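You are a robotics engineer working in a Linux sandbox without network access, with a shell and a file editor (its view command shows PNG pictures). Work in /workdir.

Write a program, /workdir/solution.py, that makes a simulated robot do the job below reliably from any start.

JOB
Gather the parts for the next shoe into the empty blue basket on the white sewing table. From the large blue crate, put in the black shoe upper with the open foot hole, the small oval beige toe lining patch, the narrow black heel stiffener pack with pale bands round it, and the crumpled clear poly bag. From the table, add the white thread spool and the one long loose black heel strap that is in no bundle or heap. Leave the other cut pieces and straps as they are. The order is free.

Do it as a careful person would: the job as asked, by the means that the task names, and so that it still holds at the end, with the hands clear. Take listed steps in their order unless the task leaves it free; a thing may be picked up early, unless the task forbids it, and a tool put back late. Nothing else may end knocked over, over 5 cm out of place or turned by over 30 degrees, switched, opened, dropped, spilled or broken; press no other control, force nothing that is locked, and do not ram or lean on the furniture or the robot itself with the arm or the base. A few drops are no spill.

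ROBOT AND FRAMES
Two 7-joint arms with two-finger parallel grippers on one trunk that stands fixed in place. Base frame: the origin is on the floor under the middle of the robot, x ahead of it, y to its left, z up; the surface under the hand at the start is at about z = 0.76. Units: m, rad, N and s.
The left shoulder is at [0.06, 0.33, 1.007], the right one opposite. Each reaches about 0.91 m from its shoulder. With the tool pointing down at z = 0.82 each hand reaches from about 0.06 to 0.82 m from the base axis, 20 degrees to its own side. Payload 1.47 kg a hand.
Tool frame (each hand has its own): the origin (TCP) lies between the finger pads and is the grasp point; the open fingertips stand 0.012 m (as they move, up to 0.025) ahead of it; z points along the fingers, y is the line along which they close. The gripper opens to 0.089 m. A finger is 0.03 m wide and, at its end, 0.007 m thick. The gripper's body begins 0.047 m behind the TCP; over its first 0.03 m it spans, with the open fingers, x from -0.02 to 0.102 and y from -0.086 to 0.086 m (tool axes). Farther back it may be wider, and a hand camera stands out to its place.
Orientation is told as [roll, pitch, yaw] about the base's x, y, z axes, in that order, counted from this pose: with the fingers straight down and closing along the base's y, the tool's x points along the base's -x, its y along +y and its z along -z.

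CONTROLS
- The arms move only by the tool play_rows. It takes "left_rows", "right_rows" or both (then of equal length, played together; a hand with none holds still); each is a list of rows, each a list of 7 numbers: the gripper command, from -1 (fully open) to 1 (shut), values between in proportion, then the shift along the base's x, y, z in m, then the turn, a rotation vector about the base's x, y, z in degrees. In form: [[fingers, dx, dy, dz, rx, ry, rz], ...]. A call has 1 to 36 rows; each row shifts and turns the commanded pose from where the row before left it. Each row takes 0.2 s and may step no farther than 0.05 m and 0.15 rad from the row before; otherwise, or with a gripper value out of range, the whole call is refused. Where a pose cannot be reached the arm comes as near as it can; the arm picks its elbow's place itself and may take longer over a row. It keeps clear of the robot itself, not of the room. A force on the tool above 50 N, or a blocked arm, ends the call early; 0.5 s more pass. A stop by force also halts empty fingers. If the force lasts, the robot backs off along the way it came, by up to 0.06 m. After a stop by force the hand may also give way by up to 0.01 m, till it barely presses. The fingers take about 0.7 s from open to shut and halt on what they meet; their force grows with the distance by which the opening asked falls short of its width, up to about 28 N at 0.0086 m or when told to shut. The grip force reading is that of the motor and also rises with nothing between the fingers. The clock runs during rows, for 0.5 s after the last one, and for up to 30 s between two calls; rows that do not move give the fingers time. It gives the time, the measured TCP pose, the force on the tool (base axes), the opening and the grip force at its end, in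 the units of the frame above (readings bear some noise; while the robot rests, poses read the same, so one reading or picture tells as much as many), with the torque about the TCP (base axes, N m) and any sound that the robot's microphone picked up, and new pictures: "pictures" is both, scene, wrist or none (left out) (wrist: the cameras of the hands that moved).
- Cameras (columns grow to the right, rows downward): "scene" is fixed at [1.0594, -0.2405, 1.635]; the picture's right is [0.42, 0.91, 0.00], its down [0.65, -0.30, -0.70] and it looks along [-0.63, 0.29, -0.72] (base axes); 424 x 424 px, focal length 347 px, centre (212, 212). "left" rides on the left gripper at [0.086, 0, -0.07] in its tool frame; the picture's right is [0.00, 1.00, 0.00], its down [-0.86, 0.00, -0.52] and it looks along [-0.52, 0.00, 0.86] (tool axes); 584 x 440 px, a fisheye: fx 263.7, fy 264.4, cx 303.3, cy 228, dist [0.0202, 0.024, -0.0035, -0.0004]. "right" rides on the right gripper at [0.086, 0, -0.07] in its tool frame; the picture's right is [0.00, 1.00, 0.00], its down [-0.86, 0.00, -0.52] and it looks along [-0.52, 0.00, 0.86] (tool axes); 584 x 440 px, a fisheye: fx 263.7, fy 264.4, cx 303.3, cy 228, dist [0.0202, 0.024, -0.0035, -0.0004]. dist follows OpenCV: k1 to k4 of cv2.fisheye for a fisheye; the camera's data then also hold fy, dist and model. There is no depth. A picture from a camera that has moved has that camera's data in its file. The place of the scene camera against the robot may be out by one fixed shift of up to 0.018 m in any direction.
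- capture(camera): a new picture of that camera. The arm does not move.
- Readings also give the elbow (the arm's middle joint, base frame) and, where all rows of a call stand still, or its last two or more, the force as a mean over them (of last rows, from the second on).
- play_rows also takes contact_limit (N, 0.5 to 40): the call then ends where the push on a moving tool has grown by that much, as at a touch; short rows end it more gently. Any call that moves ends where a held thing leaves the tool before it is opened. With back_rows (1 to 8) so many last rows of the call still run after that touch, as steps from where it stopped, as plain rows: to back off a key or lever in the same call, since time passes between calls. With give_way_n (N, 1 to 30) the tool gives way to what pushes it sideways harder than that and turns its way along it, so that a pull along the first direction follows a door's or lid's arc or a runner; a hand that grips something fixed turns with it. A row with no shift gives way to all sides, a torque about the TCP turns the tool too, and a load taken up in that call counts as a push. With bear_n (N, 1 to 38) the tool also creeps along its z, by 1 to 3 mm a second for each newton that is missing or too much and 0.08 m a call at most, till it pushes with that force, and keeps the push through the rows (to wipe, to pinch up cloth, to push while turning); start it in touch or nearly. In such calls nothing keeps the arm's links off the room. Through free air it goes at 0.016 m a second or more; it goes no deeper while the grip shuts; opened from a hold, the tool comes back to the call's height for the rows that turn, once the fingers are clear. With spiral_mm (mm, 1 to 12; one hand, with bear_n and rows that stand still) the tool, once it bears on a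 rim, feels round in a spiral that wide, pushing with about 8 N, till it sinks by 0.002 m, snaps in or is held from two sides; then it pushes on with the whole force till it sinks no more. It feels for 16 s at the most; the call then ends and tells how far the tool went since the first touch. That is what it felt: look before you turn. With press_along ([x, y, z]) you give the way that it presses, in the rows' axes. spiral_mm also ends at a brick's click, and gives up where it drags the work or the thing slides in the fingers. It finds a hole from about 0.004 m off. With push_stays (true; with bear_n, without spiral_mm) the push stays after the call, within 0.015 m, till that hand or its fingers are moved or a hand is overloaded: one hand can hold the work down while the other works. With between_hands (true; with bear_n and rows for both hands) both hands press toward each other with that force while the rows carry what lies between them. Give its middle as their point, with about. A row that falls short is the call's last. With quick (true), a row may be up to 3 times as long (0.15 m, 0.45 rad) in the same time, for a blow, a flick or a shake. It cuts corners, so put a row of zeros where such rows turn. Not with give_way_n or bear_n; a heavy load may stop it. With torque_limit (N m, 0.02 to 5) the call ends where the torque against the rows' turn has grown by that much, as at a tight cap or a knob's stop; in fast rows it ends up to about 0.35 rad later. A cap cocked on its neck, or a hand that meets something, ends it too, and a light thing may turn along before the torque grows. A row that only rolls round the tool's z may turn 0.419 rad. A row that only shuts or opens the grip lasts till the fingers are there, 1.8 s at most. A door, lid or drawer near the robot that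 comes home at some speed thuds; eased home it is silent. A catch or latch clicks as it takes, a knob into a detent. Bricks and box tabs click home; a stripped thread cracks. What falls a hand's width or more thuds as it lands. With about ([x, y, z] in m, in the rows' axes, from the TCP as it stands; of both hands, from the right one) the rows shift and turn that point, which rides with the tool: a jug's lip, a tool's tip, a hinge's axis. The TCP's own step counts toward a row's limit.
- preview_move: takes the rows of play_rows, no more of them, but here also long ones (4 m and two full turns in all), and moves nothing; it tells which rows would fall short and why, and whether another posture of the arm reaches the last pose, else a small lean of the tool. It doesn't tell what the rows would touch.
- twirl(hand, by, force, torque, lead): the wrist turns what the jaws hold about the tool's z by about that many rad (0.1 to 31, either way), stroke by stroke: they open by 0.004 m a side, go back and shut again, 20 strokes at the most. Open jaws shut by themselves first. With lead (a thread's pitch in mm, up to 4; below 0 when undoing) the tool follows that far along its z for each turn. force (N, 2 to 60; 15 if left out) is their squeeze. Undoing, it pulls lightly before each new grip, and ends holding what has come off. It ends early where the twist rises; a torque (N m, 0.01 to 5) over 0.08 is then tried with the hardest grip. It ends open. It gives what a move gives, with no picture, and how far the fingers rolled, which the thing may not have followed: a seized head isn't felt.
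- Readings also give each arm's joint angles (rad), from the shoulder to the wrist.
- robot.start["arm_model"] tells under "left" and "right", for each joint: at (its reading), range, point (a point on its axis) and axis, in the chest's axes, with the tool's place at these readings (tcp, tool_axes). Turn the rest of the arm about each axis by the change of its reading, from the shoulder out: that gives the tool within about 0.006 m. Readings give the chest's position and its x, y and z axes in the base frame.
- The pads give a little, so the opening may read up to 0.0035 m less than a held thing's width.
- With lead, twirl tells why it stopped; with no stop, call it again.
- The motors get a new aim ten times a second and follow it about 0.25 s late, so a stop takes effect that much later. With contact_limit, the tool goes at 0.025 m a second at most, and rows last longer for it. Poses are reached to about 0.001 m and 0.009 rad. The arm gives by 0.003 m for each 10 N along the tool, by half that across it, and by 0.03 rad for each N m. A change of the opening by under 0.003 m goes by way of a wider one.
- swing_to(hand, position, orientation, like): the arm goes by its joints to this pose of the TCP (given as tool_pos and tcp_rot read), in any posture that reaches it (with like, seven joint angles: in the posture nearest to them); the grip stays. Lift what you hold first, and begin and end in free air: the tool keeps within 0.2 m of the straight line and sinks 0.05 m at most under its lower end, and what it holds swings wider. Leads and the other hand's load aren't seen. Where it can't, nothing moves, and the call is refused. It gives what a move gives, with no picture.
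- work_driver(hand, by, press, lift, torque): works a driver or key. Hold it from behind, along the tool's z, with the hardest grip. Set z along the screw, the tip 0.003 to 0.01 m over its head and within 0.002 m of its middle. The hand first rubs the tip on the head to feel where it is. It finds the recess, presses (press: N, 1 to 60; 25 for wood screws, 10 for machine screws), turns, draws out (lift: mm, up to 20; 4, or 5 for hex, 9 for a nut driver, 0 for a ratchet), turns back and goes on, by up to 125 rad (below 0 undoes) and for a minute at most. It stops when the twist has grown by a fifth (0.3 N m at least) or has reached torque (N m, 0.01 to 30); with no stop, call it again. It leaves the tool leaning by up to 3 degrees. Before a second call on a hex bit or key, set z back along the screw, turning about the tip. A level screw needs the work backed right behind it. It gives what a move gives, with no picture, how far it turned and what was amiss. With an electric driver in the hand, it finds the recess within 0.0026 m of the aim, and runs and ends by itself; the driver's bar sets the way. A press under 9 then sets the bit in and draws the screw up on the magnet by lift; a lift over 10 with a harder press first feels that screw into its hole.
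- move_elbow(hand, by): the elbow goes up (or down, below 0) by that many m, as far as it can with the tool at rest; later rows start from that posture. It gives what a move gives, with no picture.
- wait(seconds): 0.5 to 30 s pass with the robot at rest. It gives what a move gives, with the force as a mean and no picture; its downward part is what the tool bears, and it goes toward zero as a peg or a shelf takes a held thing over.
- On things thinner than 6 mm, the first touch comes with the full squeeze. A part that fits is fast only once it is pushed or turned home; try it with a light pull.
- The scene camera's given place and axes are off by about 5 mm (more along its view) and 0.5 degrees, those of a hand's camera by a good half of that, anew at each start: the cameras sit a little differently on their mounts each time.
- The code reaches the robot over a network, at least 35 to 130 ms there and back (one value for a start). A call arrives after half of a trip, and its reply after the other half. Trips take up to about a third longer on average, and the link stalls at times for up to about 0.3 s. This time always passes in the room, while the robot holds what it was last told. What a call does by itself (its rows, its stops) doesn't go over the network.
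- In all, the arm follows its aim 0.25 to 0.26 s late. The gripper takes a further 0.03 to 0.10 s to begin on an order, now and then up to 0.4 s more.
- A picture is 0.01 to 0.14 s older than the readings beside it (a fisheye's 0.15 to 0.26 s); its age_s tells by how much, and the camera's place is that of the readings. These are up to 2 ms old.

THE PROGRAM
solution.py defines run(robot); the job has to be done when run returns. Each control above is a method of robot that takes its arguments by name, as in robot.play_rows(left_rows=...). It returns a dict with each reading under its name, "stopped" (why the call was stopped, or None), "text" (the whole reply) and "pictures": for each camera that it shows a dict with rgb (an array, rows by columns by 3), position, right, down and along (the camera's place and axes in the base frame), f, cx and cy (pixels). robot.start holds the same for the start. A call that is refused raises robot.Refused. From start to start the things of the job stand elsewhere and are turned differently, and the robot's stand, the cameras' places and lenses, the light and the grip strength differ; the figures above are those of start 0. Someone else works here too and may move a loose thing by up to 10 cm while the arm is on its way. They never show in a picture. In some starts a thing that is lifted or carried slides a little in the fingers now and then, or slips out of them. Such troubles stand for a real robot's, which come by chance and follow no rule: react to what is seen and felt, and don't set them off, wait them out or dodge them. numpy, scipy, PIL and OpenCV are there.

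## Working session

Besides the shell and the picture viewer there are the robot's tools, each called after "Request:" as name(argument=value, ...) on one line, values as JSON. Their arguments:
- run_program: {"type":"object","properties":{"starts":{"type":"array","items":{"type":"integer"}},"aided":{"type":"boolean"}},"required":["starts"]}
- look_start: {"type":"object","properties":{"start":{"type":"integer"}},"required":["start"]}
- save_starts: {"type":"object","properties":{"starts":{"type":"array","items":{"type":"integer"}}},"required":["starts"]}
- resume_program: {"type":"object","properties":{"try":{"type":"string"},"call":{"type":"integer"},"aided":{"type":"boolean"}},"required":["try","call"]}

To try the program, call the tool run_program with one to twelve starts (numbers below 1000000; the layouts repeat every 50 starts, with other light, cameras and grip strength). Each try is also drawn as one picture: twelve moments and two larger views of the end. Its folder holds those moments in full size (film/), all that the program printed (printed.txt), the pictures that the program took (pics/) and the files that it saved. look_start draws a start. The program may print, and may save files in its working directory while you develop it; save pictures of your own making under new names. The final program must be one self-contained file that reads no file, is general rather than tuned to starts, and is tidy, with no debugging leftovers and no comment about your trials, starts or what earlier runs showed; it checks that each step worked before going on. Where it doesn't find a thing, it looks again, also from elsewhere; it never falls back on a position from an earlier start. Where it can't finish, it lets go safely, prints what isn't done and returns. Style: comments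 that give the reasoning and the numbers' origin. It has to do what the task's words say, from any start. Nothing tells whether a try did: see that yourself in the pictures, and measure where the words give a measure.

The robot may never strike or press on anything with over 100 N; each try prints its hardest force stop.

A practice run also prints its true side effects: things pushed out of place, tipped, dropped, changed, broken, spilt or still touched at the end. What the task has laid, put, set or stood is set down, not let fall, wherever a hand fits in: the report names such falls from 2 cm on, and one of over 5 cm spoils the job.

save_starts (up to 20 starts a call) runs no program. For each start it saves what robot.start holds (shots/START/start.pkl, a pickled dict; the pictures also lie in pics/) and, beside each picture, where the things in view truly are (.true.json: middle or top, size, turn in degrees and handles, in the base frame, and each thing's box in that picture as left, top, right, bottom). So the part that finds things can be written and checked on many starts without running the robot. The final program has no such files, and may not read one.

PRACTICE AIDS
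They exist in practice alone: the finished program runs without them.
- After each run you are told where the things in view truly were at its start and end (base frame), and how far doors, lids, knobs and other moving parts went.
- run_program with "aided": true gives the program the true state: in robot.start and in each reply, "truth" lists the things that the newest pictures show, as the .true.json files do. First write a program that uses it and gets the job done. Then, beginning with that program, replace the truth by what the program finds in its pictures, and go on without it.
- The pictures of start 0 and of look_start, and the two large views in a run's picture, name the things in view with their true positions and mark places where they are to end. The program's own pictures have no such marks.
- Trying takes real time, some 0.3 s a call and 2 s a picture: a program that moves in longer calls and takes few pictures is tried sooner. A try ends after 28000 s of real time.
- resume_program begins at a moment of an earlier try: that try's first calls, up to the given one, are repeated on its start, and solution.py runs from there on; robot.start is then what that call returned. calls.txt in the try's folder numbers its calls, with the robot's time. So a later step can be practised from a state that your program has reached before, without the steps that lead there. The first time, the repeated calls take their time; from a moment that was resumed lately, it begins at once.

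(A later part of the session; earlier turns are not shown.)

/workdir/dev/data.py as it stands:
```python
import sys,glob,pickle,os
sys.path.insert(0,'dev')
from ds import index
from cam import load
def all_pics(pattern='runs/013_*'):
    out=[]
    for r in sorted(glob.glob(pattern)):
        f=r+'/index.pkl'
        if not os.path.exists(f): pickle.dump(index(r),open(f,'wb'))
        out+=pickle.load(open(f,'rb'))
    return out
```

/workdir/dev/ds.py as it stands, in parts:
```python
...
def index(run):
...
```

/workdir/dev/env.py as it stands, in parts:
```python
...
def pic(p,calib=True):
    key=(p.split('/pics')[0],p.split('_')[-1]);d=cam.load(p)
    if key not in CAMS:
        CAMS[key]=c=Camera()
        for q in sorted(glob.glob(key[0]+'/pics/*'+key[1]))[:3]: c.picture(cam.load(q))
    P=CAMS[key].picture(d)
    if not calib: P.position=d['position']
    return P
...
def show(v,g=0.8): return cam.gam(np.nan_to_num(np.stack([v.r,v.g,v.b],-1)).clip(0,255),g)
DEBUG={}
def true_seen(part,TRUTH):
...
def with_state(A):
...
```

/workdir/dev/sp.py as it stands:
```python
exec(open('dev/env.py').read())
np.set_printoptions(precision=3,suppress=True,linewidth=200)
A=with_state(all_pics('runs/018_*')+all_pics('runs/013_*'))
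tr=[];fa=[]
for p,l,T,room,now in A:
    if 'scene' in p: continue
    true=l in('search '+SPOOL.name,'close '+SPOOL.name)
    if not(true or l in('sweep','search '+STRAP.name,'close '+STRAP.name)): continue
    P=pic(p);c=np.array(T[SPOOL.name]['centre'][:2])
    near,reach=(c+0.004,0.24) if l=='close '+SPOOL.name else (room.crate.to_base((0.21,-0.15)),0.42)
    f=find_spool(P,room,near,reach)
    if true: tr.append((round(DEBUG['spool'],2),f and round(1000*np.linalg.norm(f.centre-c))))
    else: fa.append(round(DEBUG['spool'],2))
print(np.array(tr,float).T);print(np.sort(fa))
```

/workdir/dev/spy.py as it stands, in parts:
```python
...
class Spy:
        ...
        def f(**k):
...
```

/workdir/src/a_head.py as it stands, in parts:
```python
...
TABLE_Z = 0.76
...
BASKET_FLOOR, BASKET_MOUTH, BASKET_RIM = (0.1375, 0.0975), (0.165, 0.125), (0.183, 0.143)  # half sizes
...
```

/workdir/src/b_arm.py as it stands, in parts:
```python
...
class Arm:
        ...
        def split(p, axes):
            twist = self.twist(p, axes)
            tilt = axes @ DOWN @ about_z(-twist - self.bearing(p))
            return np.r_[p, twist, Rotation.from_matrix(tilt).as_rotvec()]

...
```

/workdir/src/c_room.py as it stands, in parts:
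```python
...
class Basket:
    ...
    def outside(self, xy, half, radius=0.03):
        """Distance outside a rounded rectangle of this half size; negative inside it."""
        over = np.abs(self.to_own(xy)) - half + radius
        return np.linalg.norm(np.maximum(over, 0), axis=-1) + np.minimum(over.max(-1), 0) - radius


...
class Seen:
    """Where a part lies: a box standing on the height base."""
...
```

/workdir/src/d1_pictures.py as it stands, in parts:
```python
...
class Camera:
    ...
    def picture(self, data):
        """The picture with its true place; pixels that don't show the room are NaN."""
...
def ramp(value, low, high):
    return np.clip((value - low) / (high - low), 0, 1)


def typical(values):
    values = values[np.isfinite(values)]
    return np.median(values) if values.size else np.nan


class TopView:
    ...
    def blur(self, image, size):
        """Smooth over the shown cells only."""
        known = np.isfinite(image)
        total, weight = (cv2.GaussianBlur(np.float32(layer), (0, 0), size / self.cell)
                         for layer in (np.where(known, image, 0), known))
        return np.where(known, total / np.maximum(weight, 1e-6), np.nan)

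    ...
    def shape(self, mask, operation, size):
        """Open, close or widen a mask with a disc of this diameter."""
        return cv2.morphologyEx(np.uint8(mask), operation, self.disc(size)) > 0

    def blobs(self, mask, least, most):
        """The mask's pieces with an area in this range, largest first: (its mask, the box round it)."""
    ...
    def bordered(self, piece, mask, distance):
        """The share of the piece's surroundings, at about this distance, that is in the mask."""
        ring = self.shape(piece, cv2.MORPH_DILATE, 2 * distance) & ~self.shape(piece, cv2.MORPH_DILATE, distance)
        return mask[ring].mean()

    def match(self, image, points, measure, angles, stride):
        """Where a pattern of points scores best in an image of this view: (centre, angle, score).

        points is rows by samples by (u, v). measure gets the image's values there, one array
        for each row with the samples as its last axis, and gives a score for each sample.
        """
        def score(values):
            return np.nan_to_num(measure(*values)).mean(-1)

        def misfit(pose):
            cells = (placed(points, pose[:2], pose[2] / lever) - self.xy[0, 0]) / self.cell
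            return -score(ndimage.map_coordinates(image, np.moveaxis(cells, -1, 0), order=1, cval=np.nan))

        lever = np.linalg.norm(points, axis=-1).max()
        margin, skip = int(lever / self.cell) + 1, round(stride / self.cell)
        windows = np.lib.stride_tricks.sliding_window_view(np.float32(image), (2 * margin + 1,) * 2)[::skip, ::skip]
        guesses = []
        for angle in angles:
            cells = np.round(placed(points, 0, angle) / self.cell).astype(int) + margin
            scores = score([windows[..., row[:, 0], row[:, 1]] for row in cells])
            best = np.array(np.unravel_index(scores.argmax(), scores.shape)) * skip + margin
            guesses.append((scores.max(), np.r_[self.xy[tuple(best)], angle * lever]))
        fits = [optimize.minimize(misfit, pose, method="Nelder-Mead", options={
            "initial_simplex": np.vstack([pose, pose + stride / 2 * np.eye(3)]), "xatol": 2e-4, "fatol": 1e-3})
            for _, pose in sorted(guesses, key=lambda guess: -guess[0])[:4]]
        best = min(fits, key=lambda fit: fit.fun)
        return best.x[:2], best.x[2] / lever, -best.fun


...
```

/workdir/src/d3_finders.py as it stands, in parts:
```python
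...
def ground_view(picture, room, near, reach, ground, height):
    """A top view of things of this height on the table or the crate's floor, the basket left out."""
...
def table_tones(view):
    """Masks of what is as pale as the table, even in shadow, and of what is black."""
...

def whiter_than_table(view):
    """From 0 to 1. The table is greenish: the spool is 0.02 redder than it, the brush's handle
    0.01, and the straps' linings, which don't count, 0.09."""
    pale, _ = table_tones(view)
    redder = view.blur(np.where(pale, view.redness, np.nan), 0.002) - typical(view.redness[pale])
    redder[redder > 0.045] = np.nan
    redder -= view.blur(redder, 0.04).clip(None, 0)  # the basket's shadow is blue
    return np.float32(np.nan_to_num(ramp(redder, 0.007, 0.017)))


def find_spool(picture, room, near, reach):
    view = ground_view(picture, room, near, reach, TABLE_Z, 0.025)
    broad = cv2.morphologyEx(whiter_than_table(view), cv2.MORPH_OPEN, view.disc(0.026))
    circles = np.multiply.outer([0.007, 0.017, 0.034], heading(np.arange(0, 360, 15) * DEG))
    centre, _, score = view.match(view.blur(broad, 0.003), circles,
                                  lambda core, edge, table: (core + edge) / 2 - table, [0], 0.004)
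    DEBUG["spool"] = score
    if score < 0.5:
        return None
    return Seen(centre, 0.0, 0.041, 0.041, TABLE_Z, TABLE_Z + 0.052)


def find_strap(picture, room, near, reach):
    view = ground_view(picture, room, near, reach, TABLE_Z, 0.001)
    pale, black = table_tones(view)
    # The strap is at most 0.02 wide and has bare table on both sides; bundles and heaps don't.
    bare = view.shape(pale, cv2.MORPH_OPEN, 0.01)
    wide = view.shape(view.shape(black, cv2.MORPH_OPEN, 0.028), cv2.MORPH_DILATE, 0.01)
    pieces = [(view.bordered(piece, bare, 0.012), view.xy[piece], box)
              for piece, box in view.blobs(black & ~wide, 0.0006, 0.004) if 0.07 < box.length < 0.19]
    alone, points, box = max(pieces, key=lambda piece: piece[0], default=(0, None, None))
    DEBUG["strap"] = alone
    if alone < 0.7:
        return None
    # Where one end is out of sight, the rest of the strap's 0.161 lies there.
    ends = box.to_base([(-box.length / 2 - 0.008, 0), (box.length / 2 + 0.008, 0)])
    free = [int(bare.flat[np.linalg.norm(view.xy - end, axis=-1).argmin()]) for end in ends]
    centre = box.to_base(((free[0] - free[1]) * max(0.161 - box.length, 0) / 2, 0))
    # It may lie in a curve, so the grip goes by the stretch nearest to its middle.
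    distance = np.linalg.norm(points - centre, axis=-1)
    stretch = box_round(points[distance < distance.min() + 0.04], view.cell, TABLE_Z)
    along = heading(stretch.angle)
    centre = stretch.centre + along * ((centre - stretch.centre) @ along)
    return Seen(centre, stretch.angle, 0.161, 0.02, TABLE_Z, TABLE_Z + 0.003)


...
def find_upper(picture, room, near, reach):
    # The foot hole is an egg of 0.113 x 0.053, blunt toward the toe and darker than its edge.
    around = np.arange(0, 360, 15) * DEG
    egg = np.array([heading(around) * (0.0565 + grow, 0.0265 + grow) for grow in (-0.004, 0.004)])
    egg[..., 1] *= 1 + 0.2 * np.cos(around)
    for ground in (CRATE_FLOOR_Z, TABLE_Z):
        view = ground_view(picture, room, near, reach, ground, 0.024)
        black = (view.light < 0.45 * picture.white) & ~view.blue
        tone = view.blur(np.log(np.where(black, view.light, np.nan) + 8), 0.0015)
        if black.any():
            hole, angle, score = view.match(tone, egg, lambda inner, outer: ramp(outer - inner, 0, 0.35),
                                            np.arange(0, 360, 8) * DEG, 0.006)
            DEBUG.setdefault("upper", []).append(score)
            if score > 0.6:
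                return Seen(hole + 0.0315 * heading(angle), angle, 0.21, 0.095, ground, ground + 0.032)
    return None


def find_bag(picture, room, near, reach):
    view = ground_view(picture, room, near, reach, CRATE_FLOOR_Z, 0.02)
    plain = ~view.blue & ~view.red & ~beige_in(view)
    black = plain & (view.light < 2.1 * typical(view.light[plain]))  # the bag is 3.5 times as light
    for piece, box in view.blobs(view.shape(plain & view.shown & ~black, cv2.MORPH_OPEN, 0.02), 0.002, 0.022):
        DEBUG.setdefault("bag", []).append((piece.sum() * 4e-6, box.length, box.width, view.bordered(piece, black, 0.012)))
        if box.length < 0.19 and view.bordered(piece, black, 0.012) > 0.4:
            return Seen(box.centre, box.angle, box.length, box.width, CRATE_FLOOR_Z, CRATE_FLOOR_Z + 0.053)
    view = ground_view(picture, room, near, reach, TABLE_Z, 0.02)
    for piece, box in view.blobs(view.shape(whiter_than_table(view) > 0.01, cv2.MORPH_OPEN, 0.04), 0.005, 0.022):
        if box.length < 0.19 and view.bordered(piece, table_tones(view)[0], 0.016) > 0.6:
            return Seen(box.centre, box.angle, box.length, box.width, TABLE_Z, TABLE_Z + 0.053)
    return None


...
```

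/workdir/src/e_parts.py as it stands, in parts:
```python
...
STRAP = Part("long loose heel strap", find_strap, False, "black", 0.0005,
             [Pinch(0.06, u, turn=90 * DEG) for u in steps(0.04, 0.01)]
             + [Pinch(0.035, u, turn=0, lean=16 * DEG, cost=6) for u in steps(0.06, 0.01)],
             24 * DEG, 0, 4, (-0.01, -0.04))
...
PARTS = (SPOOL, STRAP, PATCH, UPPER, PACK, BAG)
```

View /tmp/m.png

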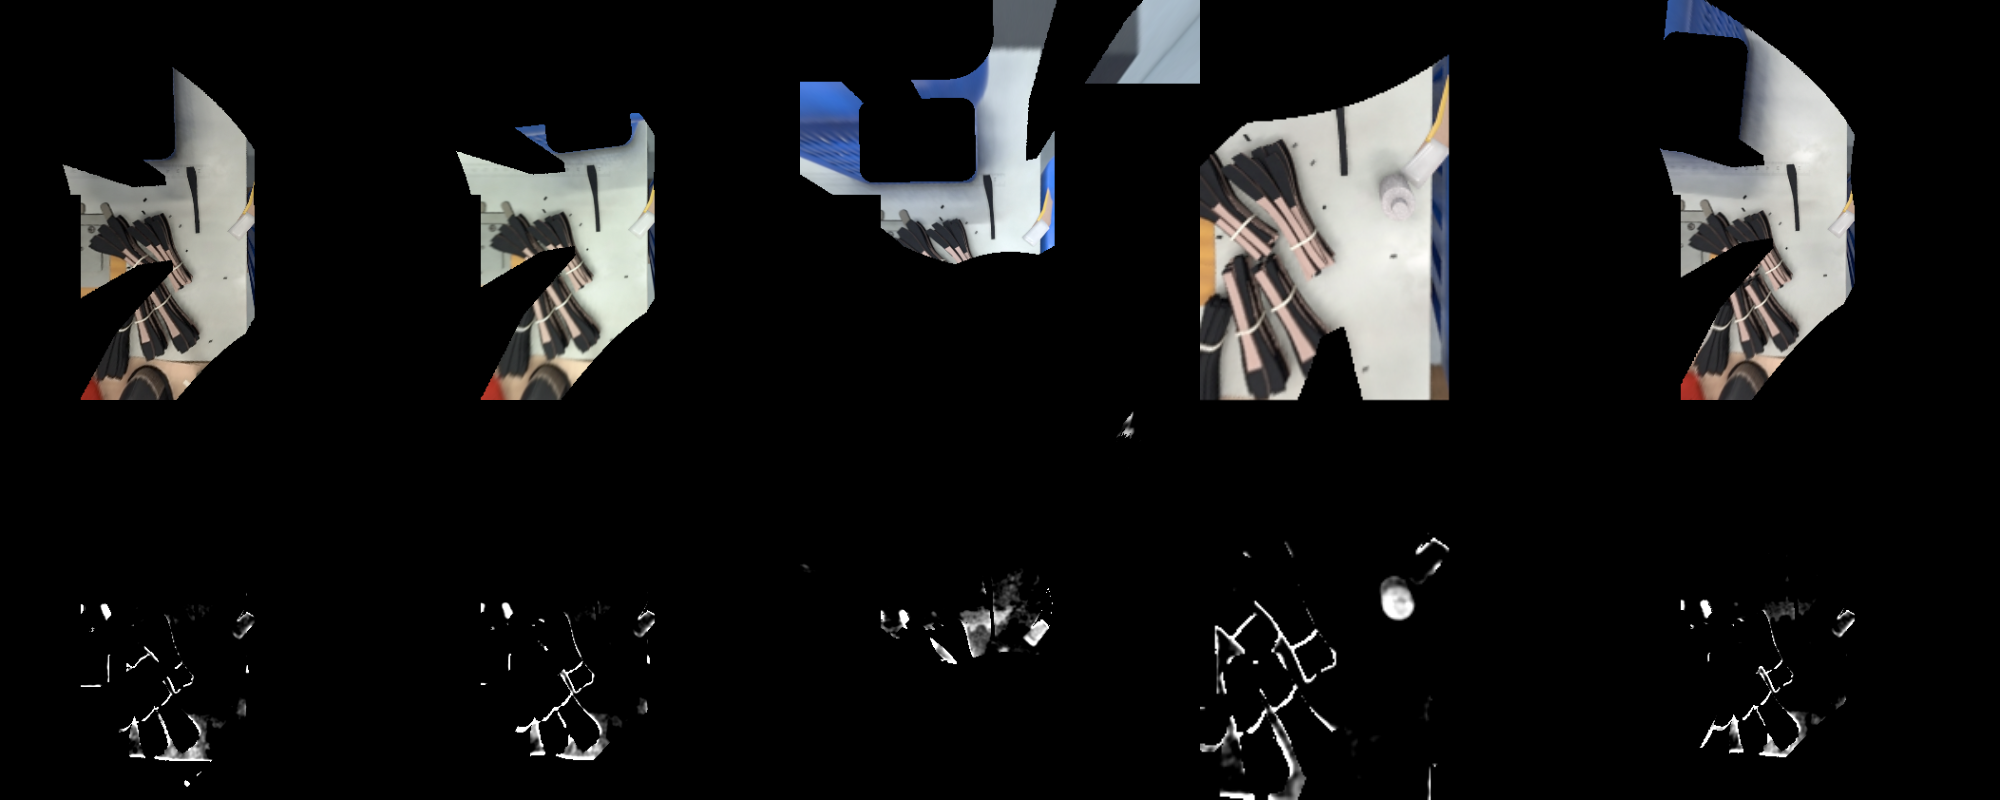

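```bash
cd /workdir && python3 - <<'E'
p='src/d3_finders.py';s=open(p).read()
old=s[s.index("def whiter_than_table"):s.index("def find_spool")]
new='''def whiter_than_table(view, size):
    """From 0 to 1, for things up to this size. The table is greenish: the spool is 0.02 redder
    than it, the brush's handle 0.01, and the straps' linings, which don't count, 0.09."""
    pale, _ = table_tones(view)
    redder = view.blur(np.where(pale, view.redness, np.nan), 0.002) - typical(view.redness[pale])
    redder[~view.shape(np.abs(redder) < 0.04, cv2.MORPH_ERODE, 0.004)] = np.nan
    redder -= view.blur(redder.clip(None, 0.01), size)  # light from the blue plastic tints it unevenly
    return np.float32(np.nan_to_num(ramp(redder, 0.007, 0.016)))


'''
s=s.replace(old,new).replace("cv2.morphologyEx(whiter_than_table(view),","cv2.morphologyEx(whiter_than_table(view, 0.04),").replace("whiter_than_table(view) > 0.01","whiter_than_table(view, 0.12) > 0.3")
open(p,'w').write(s)
E
python3 dev/sp.py 2>&1 | grep -v Warn
```

```text
[[0.94 0.95 0.69 0.74 0.96 0.96 0.94 0.95 0.7  0.86 0.71 0.75 0.94 0.85 0.76 0.92 0.82 0.91 0.73 0.91 0.94 0.87 0.86 0.56]
 [2.   1.   5.   1.   0.   1.   3.   1.   2.   2.   1.   1.   2.   3.   4.   3.   2.   1.   3.   1.   3.   1.   3.   7.  ]]
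[0.  0.  0.  0.  0.  0.  0.  0.  0.  0.  0.  0.  0.  0.  0.  0.  0.  0.  0.  0.  0.  0.  0.  0.  0.  0.  0.  0.  0.  0.  0.  0.  0.  0.  0.  0.1]
```

```bash
cd /workdir && sed -i 's/ramp(redder, 0.007, 0.016)/ramp(redder, 0.005, 0.014)/' src/d3_finders.py && python3 dev/sp.py 2>&1 | grep -v Warn
cat > dev/fp.py <<'E'
"scores of every finder in pictures where its part is already in the basket (false) or not (true)"
exec(open('dev/env.py').read())
import collections
np.set_printoptions(precision=3,suppress=True,linewidth=200)
keys=sys.argv[1].split(',');pats=sys.argv[2:] or ['runs/018_*','runs/013_*']
A=with_state(sum((all_pics(p) for p in pats),[]))
for part in [p for p in PARTS if any(k in p.name for k in keys)]:
    res=collections.defaultdict(list);last=None
    for p,l,T,room,now in A:
        if 'scene' in p or not(l.startswith('search') or l=='sweep'): continue
        if l==last and l!='sweep': continue
        last=l
        P=pic(p);c=np.array(T[part.name]['centre'][:2]);inside=room.basket.outside(c,BASKET_RIM)<0
        DEBUG.clear();f=part.find(P,room,P.position[:2]-(0.08,0),0.42)
        d={k:np.array(v).round(3).tolist() for k,v in DEBUG.items()}
        if inside:
            res['gone'].append(d)
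            if f: print('FALSE',part.name,p,l,f.centre-room.crate.corner,d)
        elif f:
            e=np.linalg.norm(f.centre-true_seen(part,T).centre)
            res['there'].append(d)
            if e>0.015: print('OFF',part.name,p,l,round(e,3),d)
        else: res['missed'].append((p[9:].replace('/pics',''),l[7:14]))
    k=[x for x in('spool','strap','patch','upper','pack','bag') if x in part.name][0]
    for w in('gone','there'):
        v=[d.get(k) for d in res[w] if k in d]
        if k in('upper','pack'): v=[max(x) for x in v]
        if k in('patch','bag'): v=np.array(sum(v,[]));print(k,w,len(res[w]),v.min(0) if len(v) else '',v.max(0) if len(v) else '')
        else: print(k,w,np.sort(v))
    print(k,'missed',res['missed'])
E
python3 - <<'E'
p='/workdir/src/d3_finders.py';s=open(p).read()
s=s.replace("""        black = (view.light < 0.45 * picture.white) & ~view.blue
""","""        black = (view.light < 0.45 * picture.white) & ~view.blue & ~view.shape(view.red, cv2.MORPH_DILATE, 0.01)
""").replace("if score > 0.6:\n                return Seen(hole","if score > 0.75:\n                return Seen(hole").replace("if score < 0.5:\n        return None\n    return Seen(centre, 0.0, 0.041","if score < 0.45:\n        return None\n    return Seen(centre, 0.0, 0.041")
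open(p,'w').write(s)
E
(timeout 560 python3 dev/fp.py upper > /tmp/a.txt 2>&1 & timeout 560 python3 dev/fp.py strap,bag,patch > /tmp/b.txt 2>&1; wait); cat /tmp/a.txt /tmp/b.txt | grep -v Warn
```

```text
[[0.94 0.96 0.87 0.93 0.97 0.97 0.96 0.97 0.85 0.93 0.92 0.93 0.96 0.95 0.89 0.96 0.87 0.94 0.87 0.95 0.96 0.95 0.93 0.77]
 [2.   1.   4.   1.   0.   1.   2.   1.   2.   1.   1.   1.   1.   3.   4.   2.   2.   1.   3.   1.   2.   0.   3.   6.  ]]
[0.   0.   0.   0.   0.   0.   0.   0.   0.   0.   0.   0.   0.   0.   0.   0.   0.   0.   0.   0.   0.01 0.02 0.02 0.03 0.04 0.05 0.06 0.06 0.07 0.07 0.08 0.08 0.08 0.09 0.09 0.27]
upper gone [0.491 0.507 0.51  0.51  0.511 0.512 0.512 0.512 0.512 0.513 0.516 0.517 0.517 0.517 0.518 0.519 0.519 0.521 0.524 0.525 0.525 0.526 0.527 0.53  0.533 0.536 0.54  0.54  0.541 0.541 0.543 0.545 0.556
 0.557 0.57  0.65 ]
upper there [0.907 0.913 0.935 0.942 0.943 0.945 0.945 0.946 0.95  0.954 0.956 0.956 0.96  0.962 0.966 0.966 0.966 0.974 0.976 0.978 0.98  0.982 0.983 0.991]
upper missed [('start100/011_left.png', 'white t'), ('start100/033_left.png', 'long lo'), ('start51/011_left.png', 'white t'), ('start51/039_right.png', 'long lo'), ('start54/011_left.png', 'white t'), ('start54/032_left.png', 'long lo'), ('start55/011_left.png', 'white t'), ('start55/033_left.png', 'long lo'), ('start102/005_left.png', 'white t'), ('start102/027_left.png', 'long lo'), ('start109/005_left.png', 'white t'), ('start109/033_right.png', 'long lo'), ('start125/005_left.png', 'white t'), ('start125/033_right.png', 'long lo'), ('start14/006_left.png', 'white t'), ('start14/028_left.png', 'long lo'), ('start53/005_left.png', 'white t'), ('start53/027_left.png', 'long lo'), ('start60/006_left.png', 'white t'), ('start60/028_left.png', 'long lo'), ('start68/006_left.png',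 'white t'), ('start68/034_right.png', 'long lo'), ('start81/005_left.png', 'white t'), ('start81/028_left.png', 'long lo')]
FALSE long loose heel strap runs/013_start81/pics/123_left.png search empty poly bag [ 0.342 -0.212] {'strap': 0.705}
strap gone [0.    0.    0.    0.    0.    0.    0.    0.    0.    0.    0.    0.    0.    0.    0.    0.    0.    0.    0.    0.    0.    0.    0.    0.    0.    0.    0.    0.    0.    0.    0.    0.    0.
 0.    0.    0.    0.    0.345 0.351 0.354 0.355 0.356 0.358 0.36  0.362 0.367 0.368 0.38  0.402 0.41  0.412 0.416 0.443 0.486 0.487 0.527 0.551 0.691 0.7   0.705]
strap there [0.873 0.879 0.918 0.92  1.    1.    1.    1.    1.    1.    1.    1.    1.    1.    1.    1.    1.    1.    1.    1.    1.    1.    1.    1.   ]
strap missed []
patch gone 48 [0.76  0.136 0.065 0.694] [0.76  0.137 0.065 0.7  ]
patch there 36 [0.719 0.118 0.068 0.836] [0.719 0.122 0.074 0.871]
patch missed []
OFF empty poly bag runs/018_start100/pics/011_left.png search white thread spool 0.016 {'bag': [[0.013, 0.162, 0.12, 0.989]]}
OFF empty poly bag runs/018_start100/pics/033_left.png search long loose heel strap 0.016 {'bag': [[0.013, 0.162, 0.12, 0.987]]}
OFF empty poly bag runs/018_start51/pics/011_left.png search white thread spool 0.016 {'bag': [[0.013, 0.164, 0.121, 0.978]]}
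OFF empty poly bag runs/018_start54/pics/054_left.png search toe lining patch 0.016 {'bag': [[0.008, 0.125, 0.098, 0.765]]}
OFF empty poly bag runs/018_start54/pics/077_left.png search shoe upper 0.017 {'bag': [[0.008, 0.125, 0.099, 0.765]]}
OFF empty poly bag runs/018_start54/pics/099_left.png search black heel stiffener pack 0.017 {'bag': [[0.008, 0.123, 0.099, 0.767]]}
OFF empty poly bag runs/018_start55/pics/011_left.png search white thread spool 0.015 {'bag': [[0.013, 0.164, 0.12, 0.97]]}
OFF empty poly bag runs/018_start55/pics/033_left.png search long loose heel strap 0.016 {'bag': [[0.013, 0.164, 0.12, 0.965]]}
OFF empty poly bag runs/018_start55/pics/064_left.png search toe lining patch 0.015 {'bag': [[0.007, 0.125, 0.099, 0.758]]}
OFF empty poly bag runs/013_start102/pics/005_left.png search white thread spool 0.015 {'bag': [[0.013, 0.163, 0.121, 0.965]]}
OFF empty poly bag runs/013_start102/pics/027_left.png search long loose heel strap 0.016 {'bag': [[0.013, 0.164, 0.12, 0.963]]}
OFF empty poly bag runs/013_start109/pics/005_left.png search white thread spool 0.016 {'bag': [[0.013, 0.163, 0.12, 0.982]]}
OFF empty poly bag runs/013_start109/pics/059_left.png search toe lining patch 0.016 {'bag': [[0.008, 0.123, 0.099, 0.757]]}
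OFF empty poly bag runs/013_start109/pics/082_left.png search shoe upper 0.015 {'bag': [[0.007, 0.121, 0.097, 0.757]]}
OFF empty poly bag runs/013_start109/pics/106_left.png search black heel stiffener pack 0.016 {'bag': [[0.007, 0.12, 0.095, 0.757]]}
OFF empty poly bag runs/013_start125/pics/005_left.png search white thread spool 0.015 {'bag': [[0.013, 0.16, 0.121, 0.961]]}
OFF empty poly bag runs/013_start125/pics/033_right.png search long loose heel strap 0.017 {'bag': [[0.013, 0.163, 0.12, 0.975]]}
OFF empty poly bag runs/013_start125/pics/059_left.png search toe lining patch 0.016 {'bag': [[0.008, 0.123, 0.098, 0.761]]}
OFF empty poly bag runs/013_start14/pics/006_left.png search white thread spool 0.019 {'bag': [[0.013, 0.162, 0.12, 0.954]]}
OFF empty poly bag runs/013_start14/pics/028_left.png search long loose heel strap 0.019 {'bag': [[0.013, 0.164, 0.121, 0.953]]}
OFF empty poly bag runs/013_start53/pics/090_left.png search toe lining patch 0.017 {'bag': [[0.007, 0.124, 0.098, 0.769]]}
OFF empty poly bag runs/013_start53/pics/113_left.png search shoe upper 0.016 {'bag': [[0.008, 0.123, 0.098, 0.763]]}
OFF empty poly bag runs/013_start53/pics/136_left.png search black heel stiffener pack 0.016 {'bag': [[0.008, 0.123, 0.098, 0.768]]}
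OFF empty poly bag runs/013_start60/pics/006_left.png search white thread spool 0.019 {'bag': [[0.013, 0.164, 0.121, 0.976]]}
OFF empty poly bag runs/013_start60/pics/028_left.png search long loose heel strap 0.019 {'bag': [[0.013, 0.163, 0.121, 0.973]]}
OFF empty poly bag runs/013_start68/pics/006_left.png search white thread spool 0.017 {'bag': [[0.013, 0.162, 0.121, 0.988]]}
OFF empty poly bag runs/013_start81/pics/005_left.png search white thread spool 0.019 {'bag': [[0.013, 0.163, 0.119, 0.984]]}
OFF empty poly bag runs/013_start81/pics/028_left.png search long loose heel strap 0.019 {'bag': [[0.013, 0.164, 0.122, 0.981]]}
OFF empty poly bag runs/013_start81/pics/099_left.png search black heel stiffener pack 0.016 {'bag': [[0.007, 0.124, 0.097, 0.763]]}
bag gone 12  
bag there 72 [0.007 0.114 0.091 0.747] [0.013 0.165 0.122 0.989]
bag missed []
```

```bash
cd /workdir && cat > dev/st.py <<'E'
exec(open('dev/env.py').read())
A=with_state(all_pics('runs/018_*')+all_pics('runs/013_*'))
tiles=[]
for p,l,T,room,now in A:
    if 'scene' in p or not(l.startswith('search') or l=='sweep'): continue
    P=pic(p);c=np.array(T[STRAP.name]['centre'][:2]);inside=room.basket.outside(c,BASKET_RIM)<0
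    if not inside: continue
    near=P.position[:2]-(0.08,0)
    f=find_strap(P,room,near,0.42);s=DEBUG['strap']
    if s>0.48:
        print(p,l,s)
        view=ground_view(P,room,near,0.42,TABLE_Z,0.001);pale,black=table_tones(view)
        wide = view.shape(view.shape(black, cv2.MORPH_OPEN, 0.028), cv2.MORPH_DILATE, 0.01)
        m=np.stack([black&~wide,pale,wide],-1)*255
        im=np.vstack([show(view),m]).astype(np.uint8)
        tiles.append(cv2.resize(im[:,:210],(260,1040)))
cv2.imwrite('/tmp/m.png',np.hstack(tiles)[...,::-1])
E
python3 dev/st.py 2>&1 | grep -v Warn
```

```text
runs/018_start100/pics/164_left.png sweep 0.5271317829457365
runs/018_start100/pics/170_left.png search shoe upper 0.5130641330166271
runs/018_start100/pics/175_left.png search shoe upper 0.6995884773662552
runs/018_start51/pics/167_left.png sweep 0.551433389544688
runs/018_start51/pics/180_left.png search shoe upper 0.52
runs/018_start51/pics/196_left.png search shoe upper 0.5181975736568457
runs/018_start54/pics/142_left.png sweep 0.4859154929577465
runs/018_start54/pics/149_left.png search shoe upper 0.5062166962699822
runs/018_start54/pics/172_left.png search shoe upper 0.5248713550600344
runs/018_start55/pics/154_left.png sweep 0.48704663212435234
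runs/018_start55/pics/160_left.png search shoe upper 0.5064599483204134
runs/018_start55/pics/167_left.png search shoe upper 0.5425709515859767
runs/018_start55/pics/175_left.png search shoe upper 0.5421686746987951
runs/013_start53/pics/075_right.png search long loose heel strap 0.8392434988179669
runs/013_start53/pics/082_right.png search long loose heel strap 0.839622641509434
runs/013_start81/pics/051_left.png search toe lining patch 0.6995884773662552
runs/013_start81/pics/099_left.png search black heel stiffener pack 0.6911764705882353
runs/013_start81/pics/123_left.png search empty poly bag 0.7051792828685259
```

View /tmp/m.png

```text
read_image /tmp/m.png failed: ret.returncode=1, ret.stderr=b'convert: the picture is 4680x1040 pixels; each side may be at most 4096\n'
```

```bash
cd /workdir && python3 -c "
import cv2,numpy as np
m=cv2.imread('/tmp/m.png');cv2.imwrite('/tmp/m.png',np.hstack([m[:,260*i:260*i+260] for i in (0,2,3,13,15,17)]))"
```

```text
(no output)
```

View /tmp/m.png

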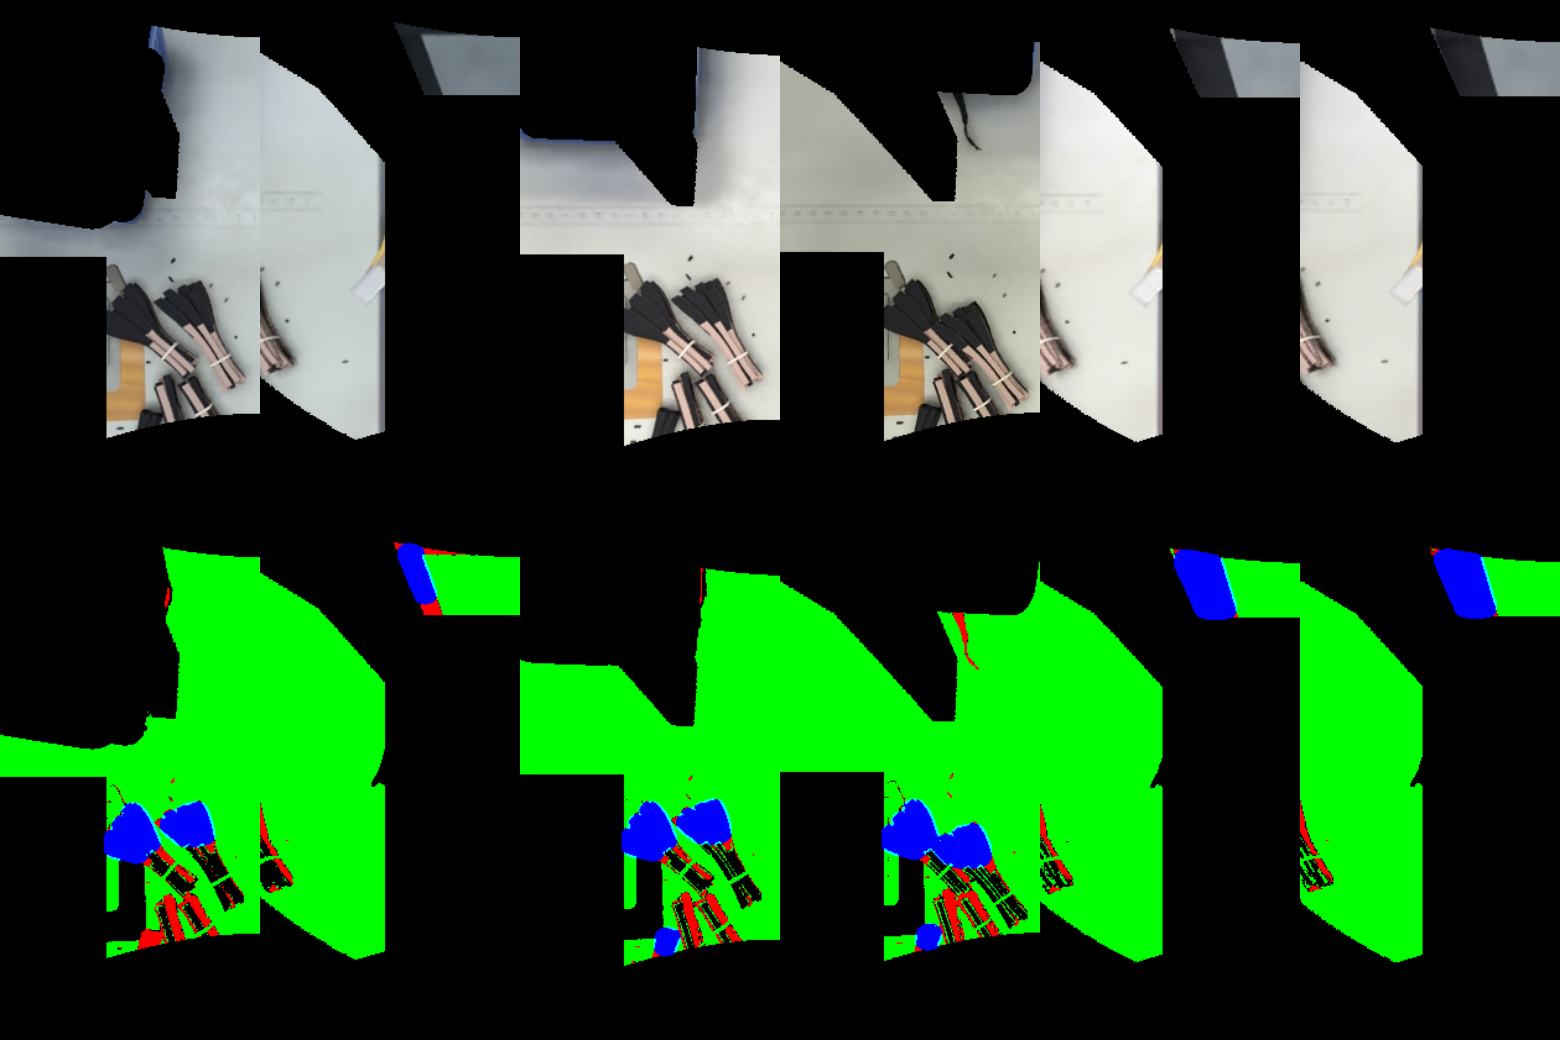

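```bash
cd /workdir && python3 - <<'E'
p='src/d3_finders.py';s=open(p).read()
old=s[s.index("    # The strap is at most 0.02 wide"):s.index("    alone, points, box = max(pieces")]
new='''    # The strap is at most 0.02 wide and has bare table on both sides; bundles and heaps don't,
    # and their straps have pink linings.
    bare = view.shape(pale, cv2.MORPH_OPEN, 0.01)
    wide = view.shape(view.shape(black, cv2.MORPH_OPEN, 0.028), cv2.MORPH_DILATE, 0.01)
    pink = view.redness - typical(view.redness[pale]) > 0.05
    pieces = [(view.bordered(piece, bare, 0.012), view.xy[piece], box)
              for piece, box in view.blobs(black & ~wide, 0.0006, 0.004)
              if 0.07 < box.length < 0.19 and view.bordered(piece, pink, 0.004) < 0.05]
'''
s=s.replace(old,new)
open(p,'w').write(s)
p='src/d1_pictures.py';s=open(p).read()
old=s[s.index("        ring = self.shape(piece"):s.index("    def match(")]
new='''        piece, mask = (np.pad(image, round(distance / self.cell) + 1) for image in (piece, mask))
        ring = self.shape(piece, cv2.MORPH_DILATE, 2 * distance) & ~self.shape(piece, cv2.MORPH_DILATE, distance)
        return mask[ring].mean()

'''
s=s.replace(old,new)
open(p,'w').write(s)
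E
sed -i 's/if score > 0.75:/if score > 0.78:/' src/d3_finders.py
timeout 560 python3 dev/fp.py strap 2>&1 | grep -v Warn
```

```text
strap gone [0.    0.    0.    0.    0.    0.    0.    0.    0.    0.    0.    0.    0.    0.    0.    0.    0.    0.    0.    0.    0.    0.    0.    0.    0.    0.    0.    0.    0.    0.    0.    0.    0.
 0.    0.    0.    0.    0.    0.    0.    0.    0.    0.    0.    0.345 0.351 0.354 0.355 0.356 0.358 0.36  0.362 0.367 0.368 0.38  0.402 0.41  0.412 0.416 0.443]
strap there [0.873 0.879 0.918 0.92  1.    1.    1.    1.    1.    1.    1.    1.    1.    1.    1.    1.    1.    1.    1.    1.    1.    1.    1.    1.   ]
strap missed []
```

```bash
cd /workdir && cat > dev/jumps.py <<'E'
import json,glob,sys,numpy as np
for r in sorted(glob.glob(sys.argv[1]+'/truth.jsonl')):
    last={};out=[]
    for l in open(r):
        d=json.loads(l)
        for t in d['truth'] or []:
            c=np.array(t['centre']);n=t['name']
            if n in last and np.linalg.norm(c-last[n])>0.012 and n not in d['label'] and d['label'] not in('watch','check') : out.append((n[:12],d['label'][:16],np.round(c-last[n],3).tolist()))
            elif n in last and np.linalg.norm(c-last[n])>0.012 and d['label'].startswith(('search','close')): out.append((n[:12],d['label'][:16],np.round(c-last[n],3).tolist()))
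            last[n]=c
    print(r[5:-12],out)
E
python3 dev/jumps.py 'runs/01[138]*' | cut -c1-600; cat runs/018_start51/printed.txt
```

```text
011_start10 [('pink-lined h', 'search white thr', [0.003, 0.016, -0.002]), ('pink-lined h', 'search white thr', [0.003, -0.012, 0.003]), ('banded heel ', 'search white thr', [0.01, -0.014, 0.009]), ('strap snippe', 'search white thr', [0.03, -0.004, 0.0]), ('pink-lined h', 'close white thre', [0.0, 0.013, 0.003]), ('banded heel ', 'close white thre', [-0.01, 0.014, -0.009]), ('banded heel ', 'close white thre', [0.01, -0.014, 0.009]), ('strap snippe', 'close white thre', [0.159, 0.198, 0.0]), ('pink-lined h', 'close white thre', [-0.002, -0.016, 0.014]), ('pink-lined h', 'search long loos', [0
011_start18 [('strap snippe', 'search white thr', [-0.023, -0.025, 0.0]), ('strap snippe', 'search white thr', [0.083, 0.041, 0.0]), ('pink-lined h', 'search white thr', [0.0, -0.014, 0.008]), ('pink-lined h', 'search white thr', [-0.003, 0.016, -0.016]), ('strap snippe', 'check white thre', [-0.115, -0.331, 0.0]), ('strap snippe', 'check white thre', [0.007, 0.024, 0.0]), ('strap snippe', 'check white thre', [-0.015, 0.205, 0.0]), ('strap snippe', 'check white thre', [0.053, -0.232, 0.001]), ('strap snippe', 'check white thre', [-0.023, 0.229, -0.001]), ('strap snippe', 'search white thr', [0
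011_start21 [('strap snippe', 'search white thr', [0.03, -0.003, 0.0]), ('pink-lined h', 'search white thr', [0.0, 0.018, -0.005]), ('banded heel ', 'search white thr', [0.01, -0.014, 0.009]), ('pink-lined h', 'close white thre', [0.0, 0.013, 0.003]), ('banded heel ', 'close white thre', [-0.01, 0.014, -0.009]), ('banded heel ', 'close white thre', [0.01, -0.014, 0.009]), ('pink-lined h', 'close white thre', [0.003, -0.016, 0.016]), ('strap snippe', 'check white thre', [-0.045, 0.003, -0.001]), ('strap snippe', 'check white thre', [0.007, 0.024, 0.0]), ('strap snippe', 'check white thre', [0.0
011_start3 [('strap snippe', 'search white thr', [-0.023, -0.025, 0.0]), ('pink-lined h', 'search white thr', [0.0, -0.015, 0.008]), ('strap snippe', 'search white thr', [-0.04, -0.06, 0.0]), ('strap snippe', 'search white thr', [0.123, 0.101, 0.0]), ('pink-lined h', 'close white thre', [0.003, 0.016, -0.002]), ('banded heel ', 'close white thre', [0.01, -0.014, 0.009]), ('pink-lined h', 'close white thre', [0.0, -0.015, 0.008]), ('pink-lined h', 'close white thre', [-0.001, 0.013, -0.009]), ('strap snippe', 'check white thre', [0.033, 0.089, 0.0]), ('pink-lined h', 'check white thre', [0.0, -
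011_start59 [('strap snippe', 'search white thr', [-0.023, -0.025, 0.0]), ('strap snippe', 'search white thr', [0.083, 0.041, 0.0]), ('pink-lined h', 'search white thr', [0.0, -0.014, 0.008]), ('pink-lined h', 'search white thr', [-0.003, 0.016, -0.016]), ('strap snippe', 'check white thre', [-0.108, -0.307, 0.0]), ('strap snippe', 'check white thre', [-0.007, -0.024, 0.0]), ('strap snippe', 'check white thre', [-0.008, 0.229, 0.0]), ('strap snippe', 'search white thr', [0.063, 0.086, 0.0]), ('strap snippe', 'search white thr', [-0.023, -0.025, 0.0]), ('strap snippe', 'search white thr', [0.08
011_start63 [('pink-lined h', 'search white thr', [0.003, 0.016, -0.002]), ('banded heel ', 'search white thr', [0.013, 0.092, -0.006]), ('banded heel ', 'search white thr', [0.01, -0.014, 0.009]), ('strap snippe', 'search white thr', [0.03, -0.003, 0.0]), ('strap snippe', 'close white thre', [0.01, 0.064, 0.0]), ('strap snippe', 'close white thre', [0.023, 0.025, 0.0]), ('strap snippe', 'close white thre', [-0.063, -0.086, 0.0]), ('strap snippe', 'close white thre', [0.03, -0.003, 0.0]), ('pink-lined h', 'close white thre', [-0.003, 0.015, 0.0]), ('pink-lined h', 'close white thre', [-0.003, 
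011_start77 [('pink-lined h', 'search white thr', [0.0, -0.015, 0.008]), ('pink-lined h', 'search white thr', [-0.003, 0.017, -0.016]), ('pink-lined h', 'search white thr', [0.001, -0.013, 0.009]), ('pink-lined h', 'close white thre', [0.0, 0.013, 0.003]), ('banded heel ', 'close white thre', [0.01, -0.014, 0.009]), ('pink-lined h', 'close white thre', [0.0, -0.015, 0.008]), ('pink-lined h', 'close white thre', [0.002, 0.016, -0.014]), ('pink-lined h', 'close white thre', [0.001, -0.013, 0.009]), ('strap snippe', 'check white thre', [-0.053, 0.233, -0.001]), ('strap snippe', 'check white thre'
011_start8 [('pink-lined h', 'search white thr', [0.003, 0.016, -0.002]), ('pink-lined h', 'search white thr', [0.003, -0.015, 0.0]), ('pink-lined h', 'search white thr', [0.007, -0.015, 0.005]), ('pink-lined h', 'search white thr', [-0.01, 0.027, -0.008]), ('banded heel ', 'search white thr', [-0.01, 0.014, -0.009]), ('pink-lined h', 'close white thre', [0.0, -0.015, 0.008]), ('banded heel ', 'close white thre', [0.01, -0.014, 0.009]), ('pink-lined h', 'close white thre', [-0.001, 0.013, -0.009]), ('pink-lined h', 'check white thre', [-0.003, 0.015, 0.011]), ('pink-lined h', 'check white thre
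013_start102 [('pink-lined h', 'search white thr', [0.0, -0.018, 0.005]), ('pink-lined h', 'search white thr', [0.0, 0.014, -0.008]), ('banded heel ', 'search white thr', [0.01, -0.014, 0.009]), ('pink-lined h', 'search white thr', [-0.006, 0.013, -0.011]), ('pink-lined h', 'search white thr', [0.013, -0.028, 0.016]), ('pink-lined h', 'close white thre', [-0.007, 0.028, -0.002]), ('banded heel ', 'close white thre', [-0.01, 0.014, -0.009]), ('pink-lined h', 'close white thre', [0.0, -0.014, 0.008]), ('banded heel ', 'close white thre', [0.01, -0.014, 0.009]), ('pink-lined h', 'close white thre
013_start109 [('pink-lined h', 'search white thr', [0.0, -0.018, 0.005]), ('pink-lined h', 'search white thr', [0.0, 0.015, -0.008]), ('pink-lined h', 'search white thr', [0.003, -0.012, 0.003]), ('banded heel ', 'search white thr', [0.01, -0.014, 0.009]), ('pink-lined h', 'search white thr', [-0.006, 0.014, -0.011]), ('pink-lined h', 'search white thr', [0.013, -0.029, 0.016]), ('pink-lined h', 'close white thre', [-0.01, 0.012, 0.0]), ('pink-lined h', 'close white thre', [0.0, 0.018, -0.005]), ('pink-lined h', 'close white thre', [0.003, -0.012, 0.003]), ('banded heel ', 'close white thre', 
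013_start125 [('pink-lined h', 'search white thr', [0.0, -0.018, 0.005]), ('pink-lined h', 'search white thr', [0.0, 0.015, -0.008]), ('pink-lined h', 'search white thr', [0.003, -0.012, 0.003]), ('banded heel ', 'search white thr', [0.01, -0.014, 0.009]), ('pink-lined h', 'search white thr', [-0.006, 0.014, -0.011]), ('pink-lined h', 'search white thr', [0.013, -0.029, 0.016]), ('pink-lined h', 'close white thre', [-0.01, 0.03, -0.005]), ('banded heel ', 'close white thre', [-0.01, 0.014, -0.009]), ('strap snippe', 'close white thre', [0.06, 0.016, 0.0]), ('pink-lined h', 'close white thre', 
013_start14 [('pink-lined h', 'search white thr', [0.0, -0.018, 0.005]), ('pink-lined h', 'search white thr', [0.0, 0.015, -0.008]), ('pink-lined h', 'search white thr', [0.003, -0.012, 0.003]), ('banded heel ', 'search white thr', [0.01, -0.014, 0.009]), ('pink-lined h', 'search white thr', [-0.001, 0.013, -0.009]), ('pink-lined h', 'close white thre', [0.006, -0.001, 0.014]), ('banded heel ', 'close white thre', [-0.01, 0.014, -0.009]), ('banded heel ', 'close white thre', [0.01, -0.014, 0.009]), ('pink-lined h', 'close white thre', [0.0, -0.015, 0.008]), ('pink-lined h', 'close white thre',
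013_start53 [('pink-lined h', 'search white thr', [0.0, -0.018, 0.005]), ('pink-lined h', 'search white thr', [0.0, 0.014, -0.008]), ('banded heel ', 'search white thr', [0.01, -0.014, 0.009]), ('pink-lined h', 'search white thr', [-0.006, 0.013, -0.011]), ('pink-lined h', 'search white thr', [0.013, -0.028, 0.016]), ('pink-lined h', 'close white thre', [-0.007, 0.028, -0.002]), ('banded heel ', 'close white thre', [-0.01, 0.014, -0.009]), ('banded heel ', 'close white thre', [0.01, -0.014, 0.009]), ('pink-lined h', 'close white thre', [0.0, -0.014, 0.008]), ('pink-lined h', 'close white thre'
013_start60 [('pink-lined h', 'start', [0.0, 0.018, -0.005]), ('pink-lined h', 'start', [-0.003, -0.016, 0.002]), ('pink-lined h', 'start', [0.0, 0.018, -0.005]), ('pink-lined h', 'start', [-0.003, -0.016, 0.002]), ('pink-lined h', 'start', [0.0, 0.018, -0.005]), ('pink-lined h', 'search white thr', [0.0, -0.018, 0.005]), ('pink-lined h', 'search white thr', [0.0, 0.014, -0.008]), ('banded heel ', 'search white thr', [0.01, -0.014, 0.009]), ('pink-lined h', 'search white thr', [-0.006, 0.013, -0.011]), ('pink-lined h', 'search white thr', [0.013, -0.028, 0.016]), ('pink-lined h', 'close white 
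013_start68 [('pink-lined h', 'start', [0.0, 0.018, -0.005]), ('pink-lined h', 'start', [0.0, -0.013, -0.003]), ('pink-lined h', 'start', [0.007, -0.015, 0.005]), ('banded heel ', 'start', [0.01, -0.014, 0.009]), ('pink-lined h', 'start', [-0.013, 0.028, -0.016]), ('pink-lined h', 'start', [0.003, -0.016, 0.016]), ('pink-lined h', 'start', [0.0, 0.018, -0.005]), ('pink-lined h', 'start', [0.0, -0.013, -0.003]), ('banded heel ', 'start', [-0.01, 0.014, -0.009]), ('pink-lined h', 'start', [0.007, -0.015, 0.005]), ('banded heel ', 'start', [0.01, -0.014, 0.009]), ('pink-lined h', 'start', [-0.013
013_start81 [('pink-lined h', 'search white thr', [0.0, -0.018, 0.005]), ('pink-lined h', 'search white thr', [0.0, 0.014, -0.008]), ('banded heel ', 'search white thr', [0.01, -0.014, 0.009]), ('pink-lined h', 'search white thr', [-0.006, 0.013, -0.011]), ('pink-lined h', 'search white thr', [0.013, -0.028, 0.016]), ('pink-lined h', 'close white thre', [-0.007, 0.028, -0.002]), ('banded heel ', 'close white thre', [-0.01, 0.014, -0.009]), ('banded heel ', 'close white thre', [0.01, -0.014, 0.009]), ('pink-lined h', 'search long loos', [0.001, 0.099, 0.003]), ('pink-lined h', 'search long loos
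018_start100 [('cut quarter ', 'survey', [0.035, -0.01, 0.001]), ('cut quarter ', 'survey', [-0.025, 0.06, 0.004]), ('cut quarter ', 'survey', [0.02, 0.01, -0.003]), ('pink-lined h', 'search white thr', [0.0, -0.018, 0.005]), ('pink-lined h', 'search white thr', [0.0, 0.014, -0.008]), ('banded heel ', 'search white thr', [0.01, -0.014, 0.009]), ('pink-lined h', 'search white thr', [-0.006, 0.013, -0.011]), ('pink-lined h', 'search white thr', [0.013, -0.028, 0.016]), ('strap snippe', 'close white thre', [0.023, 0.025, 0.0]), ('strap snippe', 'close white thre', [-0.063, -0.086, 0.0]), ('pink-l
018_start51 [('cut quarter ', 'survey', [0.035, -0.01, 0.001]), ('cut quarter ', 'survey', [-0.025, 0.06, 0.004]), ('cut quarter ', 'survey', [0.02, 0.01, -0.003]), ('cut quarter ', 'survey', [-0.03, 0.02, -0.001]), ('cut quarter ', 'survey', [0.02, 0.01, 0.002]), ('pink-lined h', 'search white thr', [0.0, -0.018, 0.005]), ('pink-lined h', 'search white thr', [0.0, 0.014, -0.008]), ('banded heel ', 'search white thr', [0.01, -0.014, 0.009]), ('pink-lined h', 'search white thr', [-0.006, 0.013, -0.011]), ('pink-lined h', 'search white thr', [0.013, -0.028, 0.016]), ('strap snippe', 'close white
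018_start54 [('cut quarter ', 'survey', [0.035, -0.01, 0.001]), ('cut quarter ', 'survey', [-0.025, 0.06, 0.004]), ('cut quarter ', 'survey', [0.02, 0.01, -0.003]), ('pink-lined h', 'search white thr', [0.0, -0.018, 0.005]), ('pink-lined h', 'search white thr', [0.0, 0.015, -0.008]), ('pink-lined h', 'search white thr', [0.003, -0.012, 0.003]), ('banded heel ', 'search white thr', [0.01, -0.014, 0.009]), ('pink-lined h', 'search white thr', [-0.006, 0.014, -0.011]), ('pink-lined h', 'search white thr', [0.013, -0.029, 0.016]), ('strap snippe', 'close white thre', [-0.126, -0.109, 0.0]), ('stra
018_start55 [('cut quarter ', 'survey', [0.035, -0.01, 0.001]), ('cut quarter ', 'survey', [-0.025, 0.06, 0.004]), ('cut quarter ', 'survey', [0.02, 0.01, -0.003]), ('cut quarter ', 'survey', [-0.03, 0.02, -0.001]), ('cut quarter ', 'survey', [0.02, 0.01, 0.002]), ('pink-lined h', 'search white thr', [0.012, 0.09, 0.012]), ('pink-lined h', 'search white thr', [0.0, -0.018, 0.005]), ('pink-lined h', 'search white thr', [0.0, 0.014, -0.008]), ('banded heel ', 'search white thr', [0.013, 0.091, 0.005]), ('banded heel ', 'search white thr', [0.01, -0.014, 0.009]), ('pink-lined h', 'search white th
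black heel stiffener pack: stopped in row 5 (left hand): the held thing left the tool; the commanded pose is now the measured one
shoe upper: no arm can take it from there to the basket
shoe upper: no arm can take it from there to the basket
shoe upper: no arm can take it from there to the basket
shoe upper: no arm can take it from there to the basket
Not seen in the basket: shoe upper
wall 974
```

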